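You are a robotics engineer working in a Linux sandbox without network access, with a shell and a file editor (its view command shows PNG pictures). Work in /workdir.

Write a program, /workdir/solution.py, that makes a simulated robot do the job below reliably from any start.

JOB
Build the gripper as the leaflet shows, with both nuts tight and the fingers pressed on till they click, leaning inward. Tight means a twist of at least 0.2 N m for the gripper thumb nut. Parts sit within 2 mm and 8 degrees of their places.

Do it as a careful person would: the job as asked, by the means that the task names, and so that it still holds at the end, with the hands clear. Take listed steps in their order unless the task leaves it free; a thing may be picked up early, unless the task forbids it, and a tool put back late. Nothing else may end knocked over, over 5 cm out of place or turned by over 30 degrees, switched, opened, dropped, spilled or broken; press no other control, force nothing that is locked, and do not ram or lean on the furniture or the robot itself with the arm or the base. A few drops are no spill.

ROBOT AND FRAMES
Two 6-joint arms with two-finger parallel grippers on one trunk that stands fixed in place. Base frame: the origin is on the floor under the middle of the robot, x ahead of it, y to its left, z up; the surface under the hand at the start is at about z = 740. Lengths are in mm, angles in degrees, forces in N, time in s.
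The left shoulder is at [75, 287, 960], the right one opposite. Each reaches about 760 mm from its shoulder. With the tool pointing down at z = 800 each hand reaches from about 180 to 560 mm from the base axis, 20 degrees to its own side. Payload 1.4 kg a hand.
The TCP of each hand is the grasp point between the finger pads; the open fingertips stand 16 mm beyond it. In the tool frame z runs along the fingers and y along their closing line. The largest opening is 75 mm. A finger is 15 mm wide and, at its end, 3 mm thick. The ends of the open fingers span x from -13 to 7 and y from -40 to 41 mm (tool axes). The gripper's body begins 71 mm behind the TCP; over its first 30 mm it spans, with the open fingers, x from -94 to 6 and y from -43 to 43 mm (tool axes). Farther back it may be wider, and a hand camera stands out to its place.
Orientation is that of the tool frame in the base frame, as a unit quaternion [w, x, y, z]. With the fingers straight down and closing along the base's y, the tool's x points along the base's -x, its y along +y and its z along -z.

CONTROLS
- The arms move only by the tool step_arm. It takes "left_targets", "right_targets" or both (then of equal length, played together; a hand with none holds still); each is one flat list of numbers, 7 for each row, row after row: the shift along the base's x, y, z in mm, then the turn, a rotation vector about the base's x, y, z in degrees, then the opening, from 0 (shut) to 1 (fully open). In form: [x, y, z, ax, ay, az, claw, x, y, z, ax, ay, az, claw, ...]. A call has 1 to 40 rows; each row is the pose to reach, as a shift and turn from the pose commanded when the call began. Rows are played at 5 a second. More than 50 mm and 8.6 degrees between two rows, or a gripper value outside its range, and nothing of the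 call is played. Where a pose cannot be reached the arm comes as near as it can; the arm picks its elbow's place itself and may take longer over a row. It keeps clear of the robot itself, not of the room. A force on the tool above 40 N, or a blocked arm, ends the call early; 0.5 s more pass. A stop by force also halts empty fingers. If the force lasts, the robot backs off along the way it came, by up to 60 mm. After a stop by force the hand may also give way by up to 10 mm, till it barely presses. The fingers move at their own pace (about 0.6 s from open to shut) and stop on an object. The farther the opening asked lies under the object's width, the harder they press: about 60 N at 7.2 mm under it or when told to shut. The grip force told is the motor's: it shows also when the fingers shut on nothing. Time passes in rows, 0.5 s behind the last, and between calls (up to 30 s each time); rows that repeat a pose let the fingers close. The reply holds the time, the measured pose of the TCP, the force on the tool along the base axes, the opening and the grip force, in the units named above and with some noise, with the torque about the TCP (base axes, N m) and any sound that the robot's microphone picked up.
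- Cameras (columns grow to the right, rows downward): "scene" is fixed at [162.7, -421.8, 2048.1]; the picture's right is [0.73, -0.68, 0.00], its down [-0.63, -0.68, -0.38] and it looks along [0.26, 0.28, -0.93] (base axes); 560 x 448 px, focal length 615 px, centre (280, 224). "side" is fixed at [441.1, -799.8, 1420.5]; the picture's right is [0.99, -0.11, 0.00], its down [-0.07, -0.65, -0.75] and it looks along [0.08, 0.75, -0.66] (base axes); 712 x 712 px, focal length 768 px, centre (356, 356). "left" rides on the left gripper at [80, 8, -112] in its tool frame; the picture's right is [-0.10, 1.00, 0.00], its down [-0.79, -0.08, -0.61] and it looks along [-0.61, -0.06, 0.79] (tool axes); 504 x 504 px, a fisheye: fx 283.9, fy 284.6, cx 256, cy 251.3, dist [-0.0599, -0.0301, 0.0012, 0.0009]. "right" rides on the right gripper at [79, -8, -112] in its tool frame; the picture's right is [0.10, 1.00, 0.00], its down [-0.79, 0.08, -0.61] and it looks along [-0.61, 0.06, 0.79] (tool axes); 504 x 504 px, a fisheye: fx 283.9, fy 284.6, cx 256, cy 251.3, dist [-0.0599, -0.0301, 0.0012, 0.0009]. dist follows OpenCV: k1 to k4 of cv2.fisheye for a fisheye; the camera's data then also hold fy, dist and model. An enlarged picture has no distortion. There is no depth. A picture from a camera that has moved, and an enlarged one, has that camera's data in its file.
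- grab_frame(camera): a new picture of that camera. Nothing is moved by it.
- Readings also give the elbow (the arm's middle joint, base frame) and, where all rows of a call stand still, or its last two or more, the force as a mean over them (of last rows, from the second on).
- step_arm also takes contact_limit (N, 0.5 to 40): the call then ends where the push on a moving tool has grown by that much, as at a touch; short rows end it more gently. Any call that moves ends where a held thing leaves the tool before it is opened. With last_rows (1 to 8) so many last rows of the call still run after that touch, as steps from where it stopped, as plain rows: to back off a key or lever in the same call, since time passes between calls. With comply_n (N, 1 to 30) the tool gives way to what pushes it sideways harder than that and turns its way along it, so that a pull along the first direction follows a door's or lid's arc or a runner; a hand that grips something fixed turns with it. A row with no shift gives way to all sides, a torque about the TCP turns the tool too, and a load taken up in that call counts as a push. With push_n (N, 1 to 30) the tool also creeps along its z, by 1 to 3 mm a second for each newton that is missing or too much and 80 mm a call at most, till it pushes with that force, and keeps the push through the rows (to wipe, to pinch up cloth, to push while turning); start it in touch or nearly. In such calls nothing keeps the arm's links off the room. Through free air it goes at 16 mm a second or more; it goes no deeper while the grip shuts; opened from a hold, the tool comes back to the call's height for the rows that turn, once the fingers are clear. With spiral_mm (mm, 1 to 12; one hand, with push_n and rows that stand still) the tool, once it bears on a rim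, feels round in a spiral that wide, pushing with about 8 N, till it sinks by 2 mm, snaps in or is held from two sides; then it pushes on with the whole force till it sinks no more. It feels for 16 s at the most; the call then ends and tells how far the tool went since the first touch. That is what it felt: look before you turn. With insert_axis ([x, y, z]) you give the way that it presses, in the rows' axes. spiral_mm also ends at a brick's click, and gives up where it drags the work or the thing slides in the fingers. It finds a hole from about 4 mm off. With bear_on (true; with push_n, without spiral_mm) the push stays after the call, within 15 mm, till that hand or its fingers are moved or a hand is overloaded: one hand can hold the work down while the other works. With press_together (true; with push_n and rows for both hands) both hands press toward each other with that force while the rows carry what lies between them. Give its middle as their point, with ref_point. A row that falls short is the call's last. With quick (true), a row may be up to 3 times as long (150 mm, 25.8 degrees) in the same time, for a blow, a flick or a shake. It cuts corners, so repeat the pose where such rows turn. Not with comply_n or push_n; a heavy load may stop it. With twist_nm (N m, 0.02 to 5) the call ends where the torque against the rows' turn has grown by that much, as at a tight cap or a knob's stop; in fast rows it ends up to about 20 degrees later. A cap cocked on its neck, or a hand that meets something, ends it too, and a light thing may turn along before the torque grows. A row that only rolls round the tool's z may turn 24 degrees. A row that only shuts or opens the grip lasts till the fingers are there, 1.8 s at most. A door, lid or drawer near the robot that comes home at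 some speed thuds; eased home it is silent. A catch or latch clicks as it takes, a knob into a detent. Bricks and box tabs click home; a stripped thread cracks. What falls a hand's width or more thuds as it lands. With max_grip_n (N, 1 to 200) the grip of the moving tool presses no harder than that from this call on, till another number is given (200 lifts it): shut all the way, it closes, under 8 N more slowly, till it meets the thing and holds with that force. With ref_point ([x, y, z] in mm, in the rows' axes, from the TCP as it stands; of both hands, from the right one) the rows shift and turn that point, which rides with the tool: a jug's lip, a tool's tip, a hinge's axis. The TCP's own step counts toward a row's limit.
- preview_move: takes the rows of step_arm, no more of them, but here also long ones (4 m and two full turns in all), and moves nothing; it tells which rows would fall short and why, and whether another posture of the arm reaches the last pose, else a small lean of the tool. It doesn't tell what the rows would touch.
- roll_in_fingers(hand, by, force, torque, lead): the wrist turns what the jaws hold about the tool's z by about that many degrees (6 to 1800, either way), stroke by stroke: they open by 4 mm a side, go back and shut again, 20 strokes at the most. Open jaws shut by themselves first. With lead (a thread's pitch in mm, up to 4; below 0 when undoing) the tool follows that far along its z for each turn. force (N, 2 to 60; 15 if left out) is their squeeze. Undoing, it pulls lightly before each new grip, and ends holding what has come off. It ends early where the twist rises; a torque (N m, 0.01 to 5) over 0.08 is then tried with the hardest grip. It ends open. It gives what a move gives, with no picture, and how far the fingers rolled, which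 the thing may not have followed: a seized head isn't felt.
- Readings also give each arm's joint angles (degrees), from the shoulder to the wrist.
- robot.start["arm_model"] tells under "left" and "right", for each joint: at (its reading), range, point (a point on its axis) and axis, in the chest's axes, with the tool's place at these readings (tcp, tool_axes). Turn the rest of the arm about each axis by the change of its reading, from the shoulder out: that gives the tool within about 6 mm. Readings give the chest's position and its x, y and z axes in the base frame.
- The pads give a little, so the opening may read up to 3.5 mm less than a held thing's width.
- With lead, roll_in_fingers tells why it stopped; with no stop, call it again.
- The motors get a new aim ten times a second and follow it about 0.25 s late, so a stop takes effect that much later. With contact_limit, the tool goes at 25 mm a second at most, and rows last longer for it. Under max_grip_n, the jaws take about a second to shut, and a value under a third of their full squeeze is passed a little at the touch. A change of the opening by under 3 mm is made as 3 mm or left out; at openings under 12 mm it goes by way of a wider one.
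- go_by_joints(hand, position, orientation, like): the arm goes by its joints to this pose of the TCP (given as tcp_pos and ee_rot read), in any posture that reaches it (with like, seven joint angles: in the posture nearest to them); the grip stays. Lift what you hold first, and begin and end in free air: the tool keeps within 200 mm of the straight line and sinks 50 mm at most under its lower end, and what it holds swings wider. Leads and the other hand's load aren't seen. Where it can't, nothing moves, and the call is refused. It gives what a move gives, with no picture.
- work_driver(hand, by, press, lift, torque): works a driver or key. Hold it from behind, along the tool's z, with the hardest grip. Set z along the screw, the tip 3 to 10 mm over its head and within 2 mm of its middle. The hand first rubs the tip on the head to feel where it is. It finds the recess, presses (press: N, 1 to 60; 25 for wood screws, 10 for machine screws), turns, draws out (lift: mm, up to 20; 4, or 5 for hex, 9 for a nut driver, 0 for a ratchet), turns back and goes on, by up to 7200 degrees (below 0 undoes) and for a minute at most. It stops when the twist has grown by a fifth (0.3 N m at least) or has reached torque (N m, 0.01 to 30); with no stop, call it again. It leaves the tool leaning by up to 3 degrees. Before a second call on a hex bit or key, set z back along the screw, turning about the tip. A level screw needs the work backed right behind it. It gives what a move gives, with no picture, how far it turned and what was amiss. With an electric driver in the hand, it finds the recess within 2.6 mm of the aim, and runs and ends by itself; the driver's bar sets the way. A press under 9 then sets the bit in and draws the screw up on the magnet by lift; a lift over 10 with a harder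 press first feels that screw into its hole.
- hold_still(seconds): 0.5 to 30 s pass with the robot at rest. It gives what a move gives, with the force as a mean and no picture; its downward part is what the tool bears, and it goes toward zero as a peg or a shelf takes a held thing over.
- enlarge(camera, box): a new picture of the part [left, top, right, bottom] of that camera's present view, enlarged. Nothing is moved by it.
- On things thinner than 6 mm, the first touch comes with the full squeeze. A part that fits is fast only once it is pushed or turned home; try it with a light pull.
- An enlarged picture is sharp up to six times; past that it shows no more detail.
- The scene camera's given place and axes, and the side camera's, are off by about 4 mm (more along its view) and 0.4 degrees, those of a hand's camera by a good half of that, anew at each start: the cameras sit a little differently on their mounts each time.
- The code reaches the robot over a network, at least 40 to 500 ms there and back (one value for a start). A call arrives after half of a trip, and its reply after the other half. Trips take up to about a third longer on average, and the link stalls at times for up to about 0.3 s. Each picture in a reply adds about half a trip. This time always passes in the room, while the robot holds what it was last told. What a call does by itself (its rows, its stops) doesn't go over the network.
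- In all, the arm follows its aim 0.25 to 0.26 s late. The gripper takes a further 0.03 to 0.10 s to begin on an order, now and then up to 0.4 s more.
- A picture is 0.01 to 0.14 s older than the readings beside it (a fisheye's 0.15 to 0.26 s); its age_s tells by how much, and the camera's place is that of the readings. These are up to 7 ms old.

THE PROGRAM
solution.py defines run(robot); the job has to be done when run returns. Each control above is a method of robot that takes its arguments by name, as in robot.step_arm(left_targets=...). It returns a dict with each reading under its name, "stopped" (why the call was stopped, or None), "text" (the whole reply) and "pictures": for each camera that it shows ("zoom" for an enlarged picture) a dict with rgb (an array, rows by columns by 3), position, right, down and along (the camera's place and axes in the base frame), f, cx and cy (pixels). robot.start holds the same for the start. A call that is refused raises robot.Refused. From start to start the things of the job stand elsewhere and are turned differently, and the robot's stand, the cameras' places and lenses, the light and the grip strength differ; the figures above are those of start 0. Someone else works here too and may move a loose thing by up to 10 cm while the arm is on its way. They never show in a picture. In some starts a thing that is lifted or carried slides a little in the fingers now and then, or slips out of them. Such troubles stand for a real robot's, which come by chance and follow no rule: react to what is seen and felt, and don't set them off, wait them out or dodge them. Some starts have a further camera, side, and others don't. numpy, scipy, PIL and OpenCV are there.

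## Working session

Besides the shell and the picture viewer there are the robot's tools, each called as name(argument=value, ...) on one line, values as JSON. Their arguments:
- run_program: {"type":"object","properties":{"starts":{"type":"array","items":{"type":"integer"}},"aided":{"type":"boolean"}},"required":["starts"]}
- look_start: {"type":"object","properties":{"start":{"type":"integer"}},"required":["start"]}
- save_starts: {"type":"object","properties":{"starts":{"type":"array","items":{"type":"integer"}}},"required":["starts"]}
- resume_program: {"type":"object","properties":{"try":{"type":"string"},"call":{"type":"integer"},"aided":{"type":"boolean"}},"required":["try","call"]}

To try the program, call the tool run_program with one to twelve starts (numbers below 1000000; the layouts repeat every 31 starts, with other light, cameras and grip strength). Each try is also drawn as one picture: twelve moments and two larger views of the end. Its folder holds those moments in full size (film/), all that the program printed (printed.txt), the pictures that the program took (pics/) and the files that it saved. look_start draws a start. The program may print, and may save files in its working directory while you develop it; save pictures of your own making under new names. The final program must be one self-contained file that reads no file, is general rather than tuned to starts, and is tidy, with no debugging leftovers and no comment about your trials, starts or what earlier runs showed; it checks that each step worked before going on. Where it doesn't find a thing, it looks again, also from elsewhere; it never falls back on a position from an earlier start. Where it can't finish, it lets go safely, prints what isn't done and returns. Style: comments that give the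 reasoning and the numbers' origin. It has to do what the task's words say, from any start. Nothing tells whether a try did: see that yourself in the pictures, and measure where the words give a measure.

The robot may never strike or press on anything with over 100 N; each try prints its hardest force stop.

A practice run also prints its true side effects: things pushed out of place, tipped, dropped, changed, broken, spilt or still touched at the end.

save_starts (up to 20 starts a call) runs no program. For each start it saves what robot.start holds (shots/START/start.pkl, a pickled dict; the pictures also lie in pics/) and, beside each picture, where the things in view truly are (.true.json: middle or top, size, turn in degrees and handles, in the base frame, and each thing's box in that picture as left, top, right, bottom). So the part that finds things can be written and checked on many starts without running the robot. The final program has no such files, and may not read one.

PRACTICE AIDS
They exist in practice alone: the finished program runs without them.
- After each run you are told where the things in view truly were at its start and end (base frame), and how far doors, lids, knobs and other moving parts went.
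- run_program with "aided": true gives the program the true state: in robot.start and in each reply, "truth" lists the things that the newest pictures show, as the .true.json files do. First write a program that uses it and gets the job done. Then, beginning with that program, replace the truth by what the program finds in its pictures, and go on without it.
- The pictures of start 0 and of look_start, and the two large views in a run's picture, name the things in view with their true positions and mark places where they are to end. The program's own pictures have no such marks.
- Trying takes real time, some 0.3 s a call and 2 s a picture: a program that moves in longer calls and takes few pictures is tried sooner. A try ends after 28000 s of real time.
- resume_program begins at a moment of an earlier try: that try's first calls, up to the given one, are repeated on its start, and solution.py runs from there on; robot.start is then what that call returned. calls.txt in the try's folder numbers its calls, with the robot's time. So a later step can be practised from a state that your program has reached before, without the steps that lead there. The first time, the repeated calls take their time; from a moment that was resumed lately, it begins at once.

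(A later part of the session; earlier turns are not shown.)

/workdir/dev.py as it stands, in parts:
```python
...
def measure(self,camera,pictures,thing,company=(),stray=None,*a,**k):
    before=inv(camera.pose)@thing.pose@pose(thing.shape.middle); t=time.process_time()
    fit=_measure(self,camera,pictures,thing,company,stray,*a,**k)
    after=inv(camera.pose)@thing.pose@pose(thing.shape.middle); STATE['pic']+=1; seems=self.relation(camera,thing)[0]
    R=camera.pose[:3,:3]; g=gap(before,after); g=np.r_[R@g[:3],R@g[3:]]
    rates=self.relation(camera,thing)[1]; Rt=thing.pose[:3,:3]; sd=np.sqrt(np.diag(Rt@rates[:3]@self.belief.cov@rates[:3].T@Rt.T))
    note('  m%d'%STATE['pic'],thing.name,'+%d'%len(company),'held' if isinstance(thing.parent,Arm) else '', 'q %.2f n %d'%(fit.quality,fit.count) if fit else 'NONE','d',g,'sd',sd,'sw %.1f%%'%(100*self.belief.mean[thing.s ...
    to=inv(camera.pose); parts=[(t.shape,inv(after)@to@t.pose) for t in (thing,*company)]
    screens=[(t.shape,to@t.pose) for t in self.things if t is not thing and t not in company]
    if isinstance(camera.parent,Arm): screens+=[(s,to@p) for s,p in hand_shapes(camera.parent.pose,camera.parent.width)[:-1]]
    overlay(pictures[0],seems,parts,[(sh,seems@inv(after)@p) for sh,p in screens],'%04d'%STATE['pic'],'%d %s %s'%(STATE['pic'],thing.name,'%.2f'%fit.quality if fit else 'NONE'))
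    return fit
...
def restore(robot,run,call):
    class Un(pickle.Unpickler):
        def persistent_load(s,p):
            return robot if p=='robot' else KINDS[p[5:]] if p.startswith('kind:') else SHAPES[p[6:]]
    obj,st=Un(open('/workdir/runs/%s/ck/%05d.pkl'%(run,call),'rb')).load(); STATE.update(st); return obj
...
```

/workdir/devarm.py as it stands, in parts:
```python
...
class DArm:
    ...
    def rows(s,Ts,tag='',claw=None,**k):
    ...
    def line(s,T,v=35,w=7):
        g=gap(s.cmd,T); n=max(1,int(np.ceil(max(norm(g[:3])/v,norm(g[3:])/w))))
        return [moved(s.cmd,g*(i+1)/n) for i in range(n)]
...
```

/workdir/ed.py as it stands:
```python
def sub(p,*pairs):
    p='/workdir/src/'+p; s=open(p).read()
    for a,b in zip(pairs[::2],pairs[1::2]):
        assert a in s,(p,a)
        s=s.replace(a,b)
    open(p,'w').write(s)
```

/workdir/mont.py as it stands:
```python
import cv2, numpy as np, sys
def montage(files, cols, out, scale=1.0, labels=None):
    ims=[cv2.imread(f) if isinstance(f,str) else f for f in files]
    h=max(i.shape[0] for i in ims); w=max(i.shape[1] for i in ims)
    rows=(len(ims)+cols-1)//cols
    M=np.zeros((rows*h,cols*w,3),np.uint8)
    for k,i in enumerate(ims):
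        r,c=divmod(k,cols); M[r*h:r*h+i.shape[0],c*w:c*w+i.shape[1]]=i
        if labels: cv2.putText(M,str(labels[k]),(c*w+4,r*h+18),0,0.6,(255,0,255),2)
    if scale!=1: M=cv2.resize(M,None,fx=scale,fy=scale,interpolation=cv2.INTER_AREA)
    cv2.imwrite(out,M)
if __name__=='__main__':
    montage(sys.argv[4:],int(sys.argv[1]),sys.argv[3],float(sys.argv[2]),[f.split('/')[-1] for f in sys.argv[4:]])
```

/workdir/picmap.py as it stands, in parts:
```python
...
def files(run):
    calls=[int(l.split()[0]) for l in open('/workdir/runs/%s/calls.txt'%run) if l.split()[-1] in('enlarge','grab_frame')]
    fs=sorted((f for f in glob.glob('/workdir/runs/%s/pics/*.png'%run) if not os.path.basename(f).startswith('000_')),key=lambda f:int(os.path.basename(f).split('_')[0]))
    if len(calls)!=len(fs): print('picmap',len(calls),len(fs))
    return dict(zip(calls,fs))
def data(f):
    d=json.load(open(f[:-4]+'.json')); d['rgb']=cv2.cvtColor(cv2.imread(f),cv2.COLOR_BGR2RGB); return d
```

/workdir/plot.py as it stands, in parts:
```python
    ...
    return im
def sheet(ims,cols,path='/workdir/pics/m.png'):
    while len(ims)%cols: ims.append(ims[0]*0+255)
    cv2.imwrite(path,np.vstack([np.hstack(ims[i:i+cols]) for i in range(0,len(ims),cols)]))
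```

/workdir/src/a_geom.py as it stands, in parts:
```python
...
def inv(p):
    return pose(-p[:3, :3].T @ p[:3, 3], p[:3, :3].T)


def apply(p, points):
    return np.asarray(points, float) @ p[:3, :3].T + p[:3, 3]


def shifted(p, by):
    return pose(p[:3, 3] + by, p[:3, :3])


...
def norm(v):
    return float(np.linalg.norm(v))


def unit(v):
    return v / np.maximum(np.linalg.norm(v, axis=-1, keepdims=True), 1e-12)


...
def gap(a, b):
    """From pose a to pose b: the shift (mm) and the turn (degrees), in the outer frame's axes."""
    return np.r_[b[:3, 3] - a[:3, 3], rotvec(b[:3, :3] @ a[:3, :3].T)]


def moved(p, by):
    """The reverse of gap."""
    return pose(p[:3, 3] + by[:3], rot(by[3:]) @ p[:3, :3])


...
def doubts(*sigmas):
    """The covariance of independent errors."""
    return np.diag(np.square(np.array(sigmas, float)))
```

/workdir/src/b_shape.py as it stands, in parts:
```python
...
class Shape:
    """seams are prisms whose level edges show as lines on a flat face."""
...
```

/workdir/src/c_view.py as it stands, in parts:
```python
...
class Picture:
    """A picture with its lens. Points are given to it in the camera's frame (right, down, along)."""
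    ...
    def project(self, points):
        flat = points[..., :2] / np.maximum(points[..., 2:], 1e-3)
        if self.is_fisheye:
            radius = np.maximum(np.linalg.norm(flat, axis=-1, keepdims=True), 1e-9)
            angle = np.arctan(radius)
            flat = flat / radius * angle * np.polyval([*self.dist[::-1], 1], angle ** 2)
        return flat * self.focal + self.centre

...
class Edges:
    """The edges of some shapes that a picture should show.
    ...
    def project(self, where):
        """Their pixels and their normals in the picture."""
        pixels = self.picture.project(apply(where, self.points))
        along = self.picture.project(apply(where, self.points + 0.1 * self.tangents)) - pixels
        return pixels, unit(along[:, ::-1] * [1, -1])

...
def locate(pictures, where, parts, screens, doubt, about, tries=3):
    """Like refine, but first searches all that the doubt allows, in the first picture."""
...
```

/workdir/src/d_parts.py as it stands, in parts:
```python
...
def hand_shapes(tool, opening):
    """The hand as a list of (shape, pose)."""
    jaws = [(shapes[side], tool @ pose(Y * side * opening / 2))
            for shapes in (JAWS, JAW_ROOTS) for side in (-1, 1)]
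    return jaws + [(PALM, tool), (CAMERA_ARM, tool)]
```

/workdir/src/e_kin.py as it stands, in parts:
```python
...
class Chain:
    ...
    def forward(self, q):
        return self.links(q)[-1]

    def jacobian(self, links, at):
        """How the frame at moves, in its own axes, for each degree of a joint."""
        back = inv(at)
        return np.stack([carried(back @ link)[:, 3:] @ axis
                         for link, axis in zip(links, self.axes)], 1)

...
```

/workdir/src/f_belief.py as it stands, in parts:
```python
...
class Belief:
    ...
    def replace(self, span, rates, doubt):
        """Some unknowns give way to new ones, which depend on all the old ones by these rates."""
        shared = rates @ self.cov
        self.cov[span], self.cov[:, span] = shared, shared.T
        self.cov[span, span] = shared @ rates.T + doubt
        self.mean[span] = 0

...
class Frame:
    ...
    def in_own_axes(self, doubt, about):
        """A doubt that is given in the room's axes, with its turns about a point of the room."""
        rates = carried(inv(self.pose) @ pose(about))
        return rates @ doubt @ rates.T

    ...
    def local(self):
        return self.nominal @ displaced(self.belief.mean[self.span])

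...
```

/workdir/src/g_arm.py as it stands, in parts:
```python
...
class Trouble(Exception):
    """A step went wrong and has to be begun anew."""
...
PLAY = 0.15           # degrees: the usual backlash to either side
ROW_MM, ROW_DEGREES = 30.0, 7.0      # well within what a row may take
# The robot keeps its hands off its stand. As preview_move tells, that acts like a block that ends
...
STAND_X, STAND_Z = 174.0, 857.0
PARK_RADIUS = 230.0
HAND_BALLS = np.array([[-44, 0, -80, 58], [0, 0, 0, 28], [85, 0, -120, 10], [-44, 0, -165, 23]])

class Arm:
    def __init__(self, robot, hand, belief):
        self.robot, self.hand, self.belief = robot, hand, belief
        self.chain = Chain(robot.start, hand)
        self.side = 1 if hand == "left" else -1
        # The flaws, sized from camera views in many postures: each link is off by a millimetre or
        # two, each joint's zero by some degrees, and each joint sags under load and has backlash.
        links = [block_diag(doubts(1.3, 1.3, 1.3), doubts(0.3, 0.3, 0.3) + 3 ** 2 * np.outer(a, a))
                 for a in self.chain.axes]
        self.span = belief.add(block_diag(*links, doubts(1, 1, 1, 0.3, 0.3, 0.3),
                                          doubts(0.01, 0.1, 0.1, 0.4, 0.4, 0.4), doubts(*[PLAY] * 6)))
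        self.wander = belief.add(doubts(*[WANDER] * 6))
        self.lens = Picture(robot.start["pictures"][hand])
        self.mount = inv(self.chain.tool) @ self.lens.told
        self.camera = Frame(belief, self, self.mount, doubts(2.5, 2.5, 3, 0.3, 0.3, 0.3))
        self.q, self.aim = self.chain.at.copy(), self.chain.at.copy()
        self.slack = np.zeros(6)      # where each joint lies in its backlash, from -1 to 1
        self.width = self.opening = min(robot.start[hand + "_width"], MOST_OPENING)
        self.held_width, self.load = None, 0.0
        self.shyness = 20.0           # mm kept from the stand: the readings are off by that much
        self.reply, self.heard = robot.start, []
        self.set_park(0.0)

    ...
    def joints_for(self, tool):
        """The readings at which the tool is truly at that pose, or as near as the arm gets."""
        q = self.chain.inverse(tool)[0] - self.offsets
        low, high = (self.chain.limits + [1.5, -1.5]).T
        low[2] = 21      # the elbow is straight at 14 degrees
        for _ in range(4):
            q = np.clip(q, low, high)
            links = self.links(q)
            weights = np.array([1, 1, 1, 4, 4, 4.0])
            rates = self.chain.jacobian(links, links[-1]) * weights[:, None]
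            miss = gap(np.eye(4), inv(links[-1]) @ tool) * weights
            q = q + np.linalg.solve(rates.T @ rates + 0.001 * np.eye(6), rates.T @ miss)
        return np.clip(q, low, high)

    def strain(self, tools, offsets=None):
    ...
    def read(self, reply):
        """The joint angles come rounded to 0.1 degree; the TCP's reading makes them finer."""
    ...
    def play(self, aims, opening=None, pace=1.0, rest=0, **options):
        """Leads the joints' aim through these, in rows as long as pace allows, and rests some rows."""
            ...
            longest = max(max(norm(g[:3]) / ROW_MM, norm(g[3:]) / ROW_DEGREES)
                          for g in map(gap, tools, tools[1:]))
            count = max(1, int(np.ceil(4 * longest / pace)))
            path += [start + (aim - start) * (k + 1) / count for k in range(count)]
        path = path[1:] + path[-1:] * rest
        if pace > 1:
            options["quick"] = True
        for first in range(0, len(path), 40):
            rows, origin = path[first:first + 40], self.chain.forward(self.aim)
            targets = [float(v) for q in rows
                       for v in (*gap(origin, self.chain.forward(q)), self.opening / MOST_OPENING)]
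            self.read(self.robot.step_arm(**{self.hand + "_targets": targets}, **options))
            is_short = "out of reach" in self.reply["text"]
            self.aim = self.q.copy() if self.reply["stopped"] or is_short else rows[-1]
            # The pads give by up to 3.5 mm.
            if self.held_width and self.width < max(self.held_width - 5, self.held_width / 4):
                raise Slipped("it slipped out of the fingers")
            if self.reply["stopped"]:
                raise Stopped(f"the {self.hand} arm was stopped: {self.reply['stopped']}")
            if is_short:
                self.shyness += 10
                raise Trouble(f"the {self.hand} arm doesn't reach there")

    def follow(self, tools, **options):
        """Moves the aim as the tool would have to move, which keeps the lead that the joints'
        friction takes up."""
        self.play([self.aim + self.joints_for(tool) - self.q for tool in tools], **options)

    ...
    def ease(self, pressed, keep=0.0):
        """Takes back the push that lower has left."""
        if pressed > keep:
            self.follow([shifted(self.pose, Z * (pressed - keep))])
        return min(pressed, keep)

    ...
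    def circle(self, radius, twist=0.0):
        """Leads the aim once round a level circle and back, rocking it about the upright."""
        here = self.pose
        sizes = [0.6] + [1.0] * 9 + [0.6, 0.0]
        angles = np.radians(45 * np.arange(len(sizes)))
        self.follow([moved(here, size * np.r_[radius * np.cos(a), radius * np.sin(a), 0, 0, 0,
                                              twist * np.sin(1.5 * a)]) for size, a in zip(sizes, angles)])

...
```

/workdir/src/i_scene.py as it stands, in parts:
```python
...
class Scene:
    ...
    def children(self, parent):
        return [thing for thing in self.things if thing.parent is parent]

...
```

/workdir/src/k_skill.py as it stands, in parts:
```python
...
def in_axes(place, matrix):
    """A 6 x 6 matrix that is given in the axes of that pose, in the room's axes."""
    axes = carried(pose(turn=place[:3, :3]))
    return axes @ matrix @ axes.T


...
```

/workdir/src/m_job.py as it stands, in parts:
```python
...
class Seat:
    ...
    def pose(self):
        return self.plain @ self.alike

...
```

```bash
cd /workdir; cat > t13.py <<'E'
import sys,picmap
from dev import *
from mont import montage
def tipv(ribs,seam=True):
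    return Shape([box(-6.55,6.55,-10.5,10.5,0,26,1.6,1.6)]+[box(-6.8,6.8,-8.3,8.3,3.5,23.4,1.15,1.15)]*ribs,[box(-3.3,3.3,-7.3,7.3,0,22)],[box(-6.55,6.55,-10.5,10.5,22.8,22.81,1.6)]*seam,pitch=1.5)
run,ck=sys.argv[1],int(sys.argv[2]); calls=[int(c) for c in sys.argv[3:]]
sc=restore(None,run,ck); arm=[a for a in sc.arms if sc.children(a)][0]; t=sc.children(arm)[0]; m=picmap.files(run)
where=inv(arm.camera.pose)@t.pose; ims=[]; print(arm.width,t.local[:3,3])
for name,shape,extra in (('old',tipv(1),0),('open',tipv(1),3),('norib',tipv(0),3),('plain',tipv(0,0),3)):
    screens=[(s,inv(arm.camera.pose)@p) for s,p in hand_shapes(arm.pose,arm.width+extra)[:-1]]
    for c in calls:
        pic=Picture(picmap.data(m[c]))
        D=t.in_own_axes(in_axes(arm.pose,doubts(2,0.1,2,0.4,4,0.4)),arm.pose[:3,3])+doubts(.12,.12,.12,.3,.3,.3)
        f=locate([pic],where,[(shape,np.eye(4))],screens,D,np.zeros(3))
        loc=inv(arm.pose)@arm.camera.pose@f.where
        print(name,c,'q %.2f n %d'%(f.quality,f.count),gap(t.local,loc))
        if c==calls[1]:
            im=cv2.cvtColor(pic.rgb,cv2.COLOR_RGB2BGR); im=cv2.resize(im,None,fx=2,fy=2,interpolation=cv2.INTER_CUBIC); e=Edges(pic,f.where,[(shape,np.eye(4))],screens); px,_=e.project(f.where)
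            for p in px: cv2.circle(im,tuple(int(v*2+0.5) for v in p),2,(0,255,0),-1)
            c0=(px.mean(0)*2).astype(int); r=int(np.ptp(px,axis=0).max()*1.5); im=cv2.getRectSubPix(im,(2*r,2*r),tuple(map(float,c0))); im=cv2.resize(im,(500,500)); cv2.putText(im,name,(5,25),0,0.9,(0,255,255),2); ims.append(im)
montage(ims,4,'pics/m.png',0.8)
E
python t13.py 025_start994 1687 1687 1690 1696 1700 1722 1746
```

```text
20.4 [-0.92  0.78 20.77]
old 1687 q 0.63 n 83 [ 1.05 -0.07 -2.32  0.97 -2.47  1.18]
old 1690 q 0.61 n 57 [-0.24  0.36  0.26 -0.25  0.13  0.48]
old 1696 q 0.64 n 59 [ 0.04  0.36 -0.15 -0.34  0.1   0.37]
old 1700 q 0.61 n 56 [ 0.42  0.15 -4.28 -0.28  1.12  0.31]
old 1722 q 0.64 n 70 [ 2.86 -0.07 -3.63  0.49  7.38  0.37]
old 1746 q 0.58 n 64 [ 0.26  0.13 -0.45  0.11  0.16  0.33]
open 1687 q 0.61 n 121 [ 1.12 -0.1  -2.46  1.02 -2.57  1.37]
open 1690 q 0.65 n 106 [ 0.43  0.2  -0.83  0.23 -0.21  1.04]
open 1696 q 0.71 n 106 [ 0.4   0.17 -0.77  0.45 -0.15  1.09]
open 1700 q 0.67 n 107 [ 0.39  0.14 -0.69  0.49 -0.03  0.92]
open 1722 q 0.67 n 109 [ 0.79  0.13 -1.31  0.38 -0.23  0.47]
open 1746 q 0.66 n 110 [ 0.79  0.15 -1.41  0.29 -0.37  0.62]
norib 1687 q 0.77 n 88 [ 0.2  -0.53 -0.17  0.37  0.41  0.55]
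norib 1690 q 0.67 n 84 [ 0.06  0.32 -0.02 -1.43  0.29 -0.25]
norib 1696 q 0.74 n 84 [ 0.27  0.17 -0.3   0.41  0.4   0.95]
norib 1700 q 0.69 n 84 [0.09 0.07 0.1  0.56 0.68 0.81]
norib 1722 q 0.64 n 84 [ 0.49 -0.17 -0.54  0.97  0.37  0.67]
norib 1746 q 0.57 n 84 [ 0.36 -0.53 -0.31  0.71  0.7   0.84]
plain 1687 q 0.82 n 48 [ 0.36 -0.57 -0.49  0.55  0.11  0.63]
plain 1690 q 0.81 n 46 [ 0.26 -0.65 -0.33  0.89  0.09  0.81]
plain 1696 q 0.82 n 46 [ 0.16  0.21 -0.06  0.28  0.65  0.8 ]
plain 1700 q 0.69 n 46 [ 0.34 -0.19 -0.33  1.18  0.3   1.  ]
plain 1722 q 0.61 n 48 [ 2.02 -0.23 -3.51  1.27 -2.38  0.48]
plain 1746 q 0.60 n 46 [-3.16  0.02  0.76  0.29 -6.41  0.47]
```

View /workdir/pics/m.png

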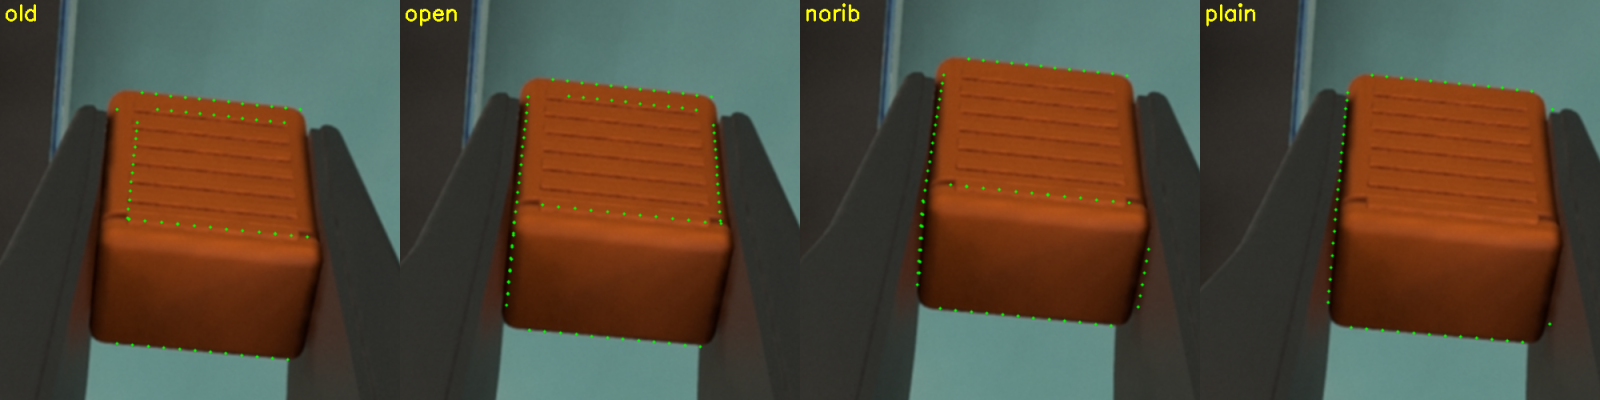

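```bash
cd /workdir; cp -r src src_bak2; cat ed.py; sed -n 1,104p src/a_geom.py | grep -A7 -E "^def (gap|moved|shifted|turned|displaced)"; python - <<'E'
from ed import sub
sub('g_arm.py',
'''ROW_MM, ROW_DEGREES = 30.0, 7.0''',
'''# Friction holds a joint till its aim leads by a good deal more than these degrees, to either side;
# then it jumps by some 0.4 degrees, which for the elbow is 3 mm at the tool.
STICKING = np.array([0.1, 0.65, 0.2, 0.22, 0.1, 0.18])
STRAIGHTEST = 22.0    # the least that the elbow is to read; it is straight at 14 degrees
ROW_MM, ROW_DEGREES = 30.0, 7.0''',
'''        self.held_width, self.load = None, 0.0
        self.shyness''',
'''        self.wound = np.zeros(6)      # where each joint's aim lies within STICKING
        self.held_width, self.load, self.point = None, 0.0, JAW_POINT
        self.is_adrift = False        # after a stop the robot's aim is known only roughly
        self.shyness''',
'''PARK_RADIUS = 230.0''','''PARK_RADIUS = 230.0
JAW_POINT = np.array([PAD_X, 0, JAW_END])''',
'''        low[2] = 21      # the elbow is straight at 14 degrees
        for _ in range(4):
            q = np.clip(q, low, high)
            links = self.links(q)
            weights = np.array([1, 1, 1, 4, 4, 4.0])
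            rates = self.chain.jacobian(links, links[-1]) * weights[:, None]
            miss = gap(np.eye(4), inv(links[-1]) @ tool) * weights
            q = q + np.linalg.solve(rates.T @ rates + 0.001 * np.eye(6), rates.T @ miss)
        return np.clip(q, low, high)
''',
'''        low[2] = STRAIGHTEST
        q, is_free = np.clip(q, low, high), np.ones(6, bool)
        for _ in range(6):
            links = self.links(q)
            rates = self.chain.jacobian(links, links[-1]) * is_free
            miss = gap(np.eye(4), inv(links[-1]) @ tool)
            wanted = q + np.linalg.solve(rates.T @ rates + 0.001 * np.eye(6), rates.T @ miss)
            q = np.clip(wanted, low, high)
            is_free &= q == wanted
        return q
''',
'''            rows, origin = path[first:first + 40], self.chain.forward(self.aim)
''',
'''            rows, origin = path[first:first + 40], self.chain.forward(self.aim)
            for change in np.diff([self.aim, *rows], axis=0):
                self.wound = np.clip(self.wound + change, -STICKING, STICKING)
''',
'''            self.aim = self.q.copy() if self.reply["stopped"] or is_short else rows[-1]
''',
'''            self.aim = rows[-1]
            if self.reply["stopped"] or is_short:
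                self.aim, self.wound, self.is_adrift = self.q.copy(), np.zeros(6), True
''')
s=open('src/g_arm.py').read()
a=s.index('    def follow(self'); 
new='''    def renew_aim(self):
        """go_by_joints takes a pose of the room, so after it the robot's aim is known again."""
        aim = self.aim if self.load else self.q
        tool = self.chain.forward(aim)
        x, y, z, w = Rotation.from_matrix(tool[:3, :3]).as_quat().tolist()
        try:
            self.read(self.robot.go_by_joints(hand=self.hand, position=tool[:3, 3].tolist(),
                                              orientation=[w, x, y, z], like=np.insert(aim, 2, 0).tolist()))
        except self.robot.Refused:
            return
        self.aim, self.is_adrift = aim, bool(self.reply["stopped"])

    def follow(self, tools, **options):
        """Moves the aim as the tool would have to move, which keeps the lead that the joints'
        friction takes up."""
        self.play([self.aim + self.joints_for(tool) - self.q for tool in tools], **options)

    def glide(self, tool, **options):
        """To a true pose along a straight line."""
        start = self.pose
        way = gap(start, tool)
        count = int(np.ceil(max(norm(way[:3]) / 12, norm(way[3:]) / 5, 1)))
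        self.follow([moved(start, way * (k + 1) / count) for k in range(count)], **options)

    @property
    def pitch_axis(self):
        return self.links(self.q)[1][:3, :3] @ self.chain.axes[1]

    def miss(self, tool, way=Z):
        """What is left to a pose, at the jaws' ends or the held thing's foot: how far down against
        that way, and the rest. Turns under 0.3 degrees are let be: the wrist sticks that much."""
        miss = gap(self.pose @ pose(self.point), tool @ pose(self.point))
        left = -miss[2] / way[2]
        return left, np.r_[miss[:3] + left * way, miss[3:] - np.clip(miss[3:], -0.3, 0.3)]

    def nudge(self, tool, down, way=Z, give=0.0, gain=0.6):
        """One short step of the aim: so far down, and aside toward that pose. Tells how far the
        tool went down. The elbow has the roughest jumps, so it gets to its last angle early and
        then rests, for which the tool's pitch may give by so many degrees."""
        left, aside = self.miss(tool, way)
        links, axis = self.links(self.q), np.r_[way, 0, 0, 0]
        to_joints = np.linalg.inv(self.chain.jacobian(links, pose(apply(links[-1], self.point))))
        step = to_joints @ (aside * np.repeat([gain, 0.4], 3) - down * axis)
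        if give:
            pitching = to_joints[:, 3:] @ self.pitch_axis
            whole = to_joints[2] @ (aside - left * axis)
            spared = abs(pitching[2]) * give * (0.4 if left > 8 else 1)
            elbow = (whole - np.clip(whole, -spared, spared)) * np.clip(down / max(left - 8, 1), 0.4, 0.9)
            elbow = np.clip(elbow, np.clip(STRAIGHTEST + 2 - self.q[2], -2.5, 0), 2.5)
            step += pitching * np.clip((elbow - step[2]) / pitching[2], -3, 3)
        # A joint that is to turn back first has to be led across its sticking.
        self.play([self.aim + step + (np.abs(step) > 0.03) * (np.sign(step) * STICKING - self.wound)])
        return left - self.miss(tool, way)[0]

    def approach(self, tool, height, within, way=Z, give=1.0):
        """Down through free air to that height over a pose, steering by the readings. It keeps
        higher while it is off."""
        idle, pressed = 0, 0.0
        for _ in range(30):
            left, aside = self.miss(tool, way)
            left, turn = left - height, np.cross(aside[3:], self.pitch_axis)
            off = max(norm(aside[:3]), 0.7 * norm(turn))
            if left < 1.0 and (off < within or idle >= 4 and off < within + 1.5):
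                return
            if pressed > 24 or idle > 12:
                break
            idle += left < 1.0
            down = np.clip(min(0.6 * left + 0.6, left - 0.5 * (off - within)), 0, 8)
            pressed = max(0.0, pressed + down - 2.5 * max(self.nudge(tool, down, way, give), 0))
        self.ease(pressed)
        raise Trouble(f"something is in the {self.hand} hand's way")

    def lower(self, tool, patience, step=1.5, play=0.0, way=Z, give=1.0):
        """Goes down to a pose in short steps, or till the tool bears on something. It doesn't steer
        against misses smaller than play.

        Force readings drown in the joints' friction, so a touch is told by the aim running ahead
        by patience mm (about 0.6 N each). Returns by how much it did, or 0 if the pose was reached."""
        pressed = 0.0
        while pressed < patience:
            left, aside = self.miss(tool, way)
            if left < 0.5:
                return 0.0
            gain = 0.6 * max(0.0, 1 - play / max(norm(aside[:3]), 1e-9))
            down = min(step, max(1.5, 0.5 * left))
            pressed = max(0.0, pressed + down - 2.5 * max(self.nudge(tool, down, way, give, gain), -0.1))
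        return pressed

    def slide(self, tool):
        """Pushes the tool, which bears lightly on something, sideways till it sinks or has passed
        over that pose. If it is held sideways, the push is taken back."""
        lead, (top, first) = self.aim - self.q, self.miss(tool)
        for _ in range(7):
            left, aside = self.miss(tool)
            if left < top - 1 or aside[:2] @ unit(first[:2]) < 0.25:
                return
            self.nudge(shifted(tool, Z * left), 0.3, give=1.5, gain=1.4 / norm(aside[:3]))
        self.relax(lead)

    def ease(self, pressed, keep=0.0):
        """Takes back the push that lower has left."""
        if pressed > keep:
            wound = self.wound
            self.nudge(self.pose, keep - pressed, give=3.0, loosen=False)
            self.wound = wound

    def relax(self, lead):
        """Gives the joints' aim this lead over their readings."""
        self.play([self.q + lead])

    def open(self, opening):
        self.held_width, self.load, self.point = None, 0.0, JAW_POINT
        self.play([self.aim], opening, rest=1, max_grip_n=200)

    def shut(self, force):
        self.play([self.aim], 0, rest=2, max_grip_n=force)

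    def settle(self):
        """Unwinds the joints, so that a jolt doesn't make one jump."""
        self.play([self.aim - 1.5 * self.wound])
'''
new=new.replace("self.nudge(self.pose, keep - pressed, give=3.0, loosen=False)\n            self.wound = wound","self.wound = -STICKING * wound\n").replace('''            wound = self.wound
            self.wound = -STICKING * wound
''','''XX''')
new=new.replace('''        if pressed > keep:
XX
''','''        if pressed > keep:
            self.follow([shifted(self.pose, Z * (pressed - keep))])
''')
open('src/g_arm.py','w').write(s[:a]+new)
E
grep -n "def ease" -A6 src/g_arm.py
```

```text
def sub(p,*pairs):
    p='/workdir/src/'+p; s=open(p).read()
    for a,b in zip(pairs[::2],pairs[1::2]):
        assert a in s,(p,a)
        s=s.replace(a,b)
    open(p,'w').write(s)
def shifted(p, by):
    return pose(p[:3, 3] + by, p[:3, :3])


def turned(p, vector, about):
    """The pose after a turn about a point."""
    turn = rot(vector)
    return pose(about + turn @ (p[:3, 3] - about), turn @ p[:3, :3])


def norm(v):
    return float(np.linalg.norm(v))
--
def gap(a, b):
    """From pose a to pose b: the shift (mm) and the turn (degrees), in the outer frame's axes."""
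    return np.r_[b[:3, 3] - a[:3, 3], rotvec(b[:3, :3] @ a[:3, :3].T)]


def moved(p, by):
    """The reverse of gap."""
    return pose(p[:3, 3] + by[:3], rot(by[3:]) @ p[:3, :3])


def displaced(by, about=np.zeros(3)):
    """The motion that turns by by[3:] about a point and then shifts by by[:3]."""
    turn = rot(by[3:])
    return pose(by[:3] + about - turn @ about, turn)


def carried(p):
    """Maps a small displacement of the frame p, in its own axes, to the outer frame's."""
345:    def ease(self, pressed, keep=0.0):
346-        """Takes back the push that lower has left."""
347-        if pressed > keep:
348-            self.follow([shifted(self.pose, Z * (pressed - keep))])
349-
350-    def relax(self, lead):
351-        """Gives the joints' aim this lead over their readings."""
```

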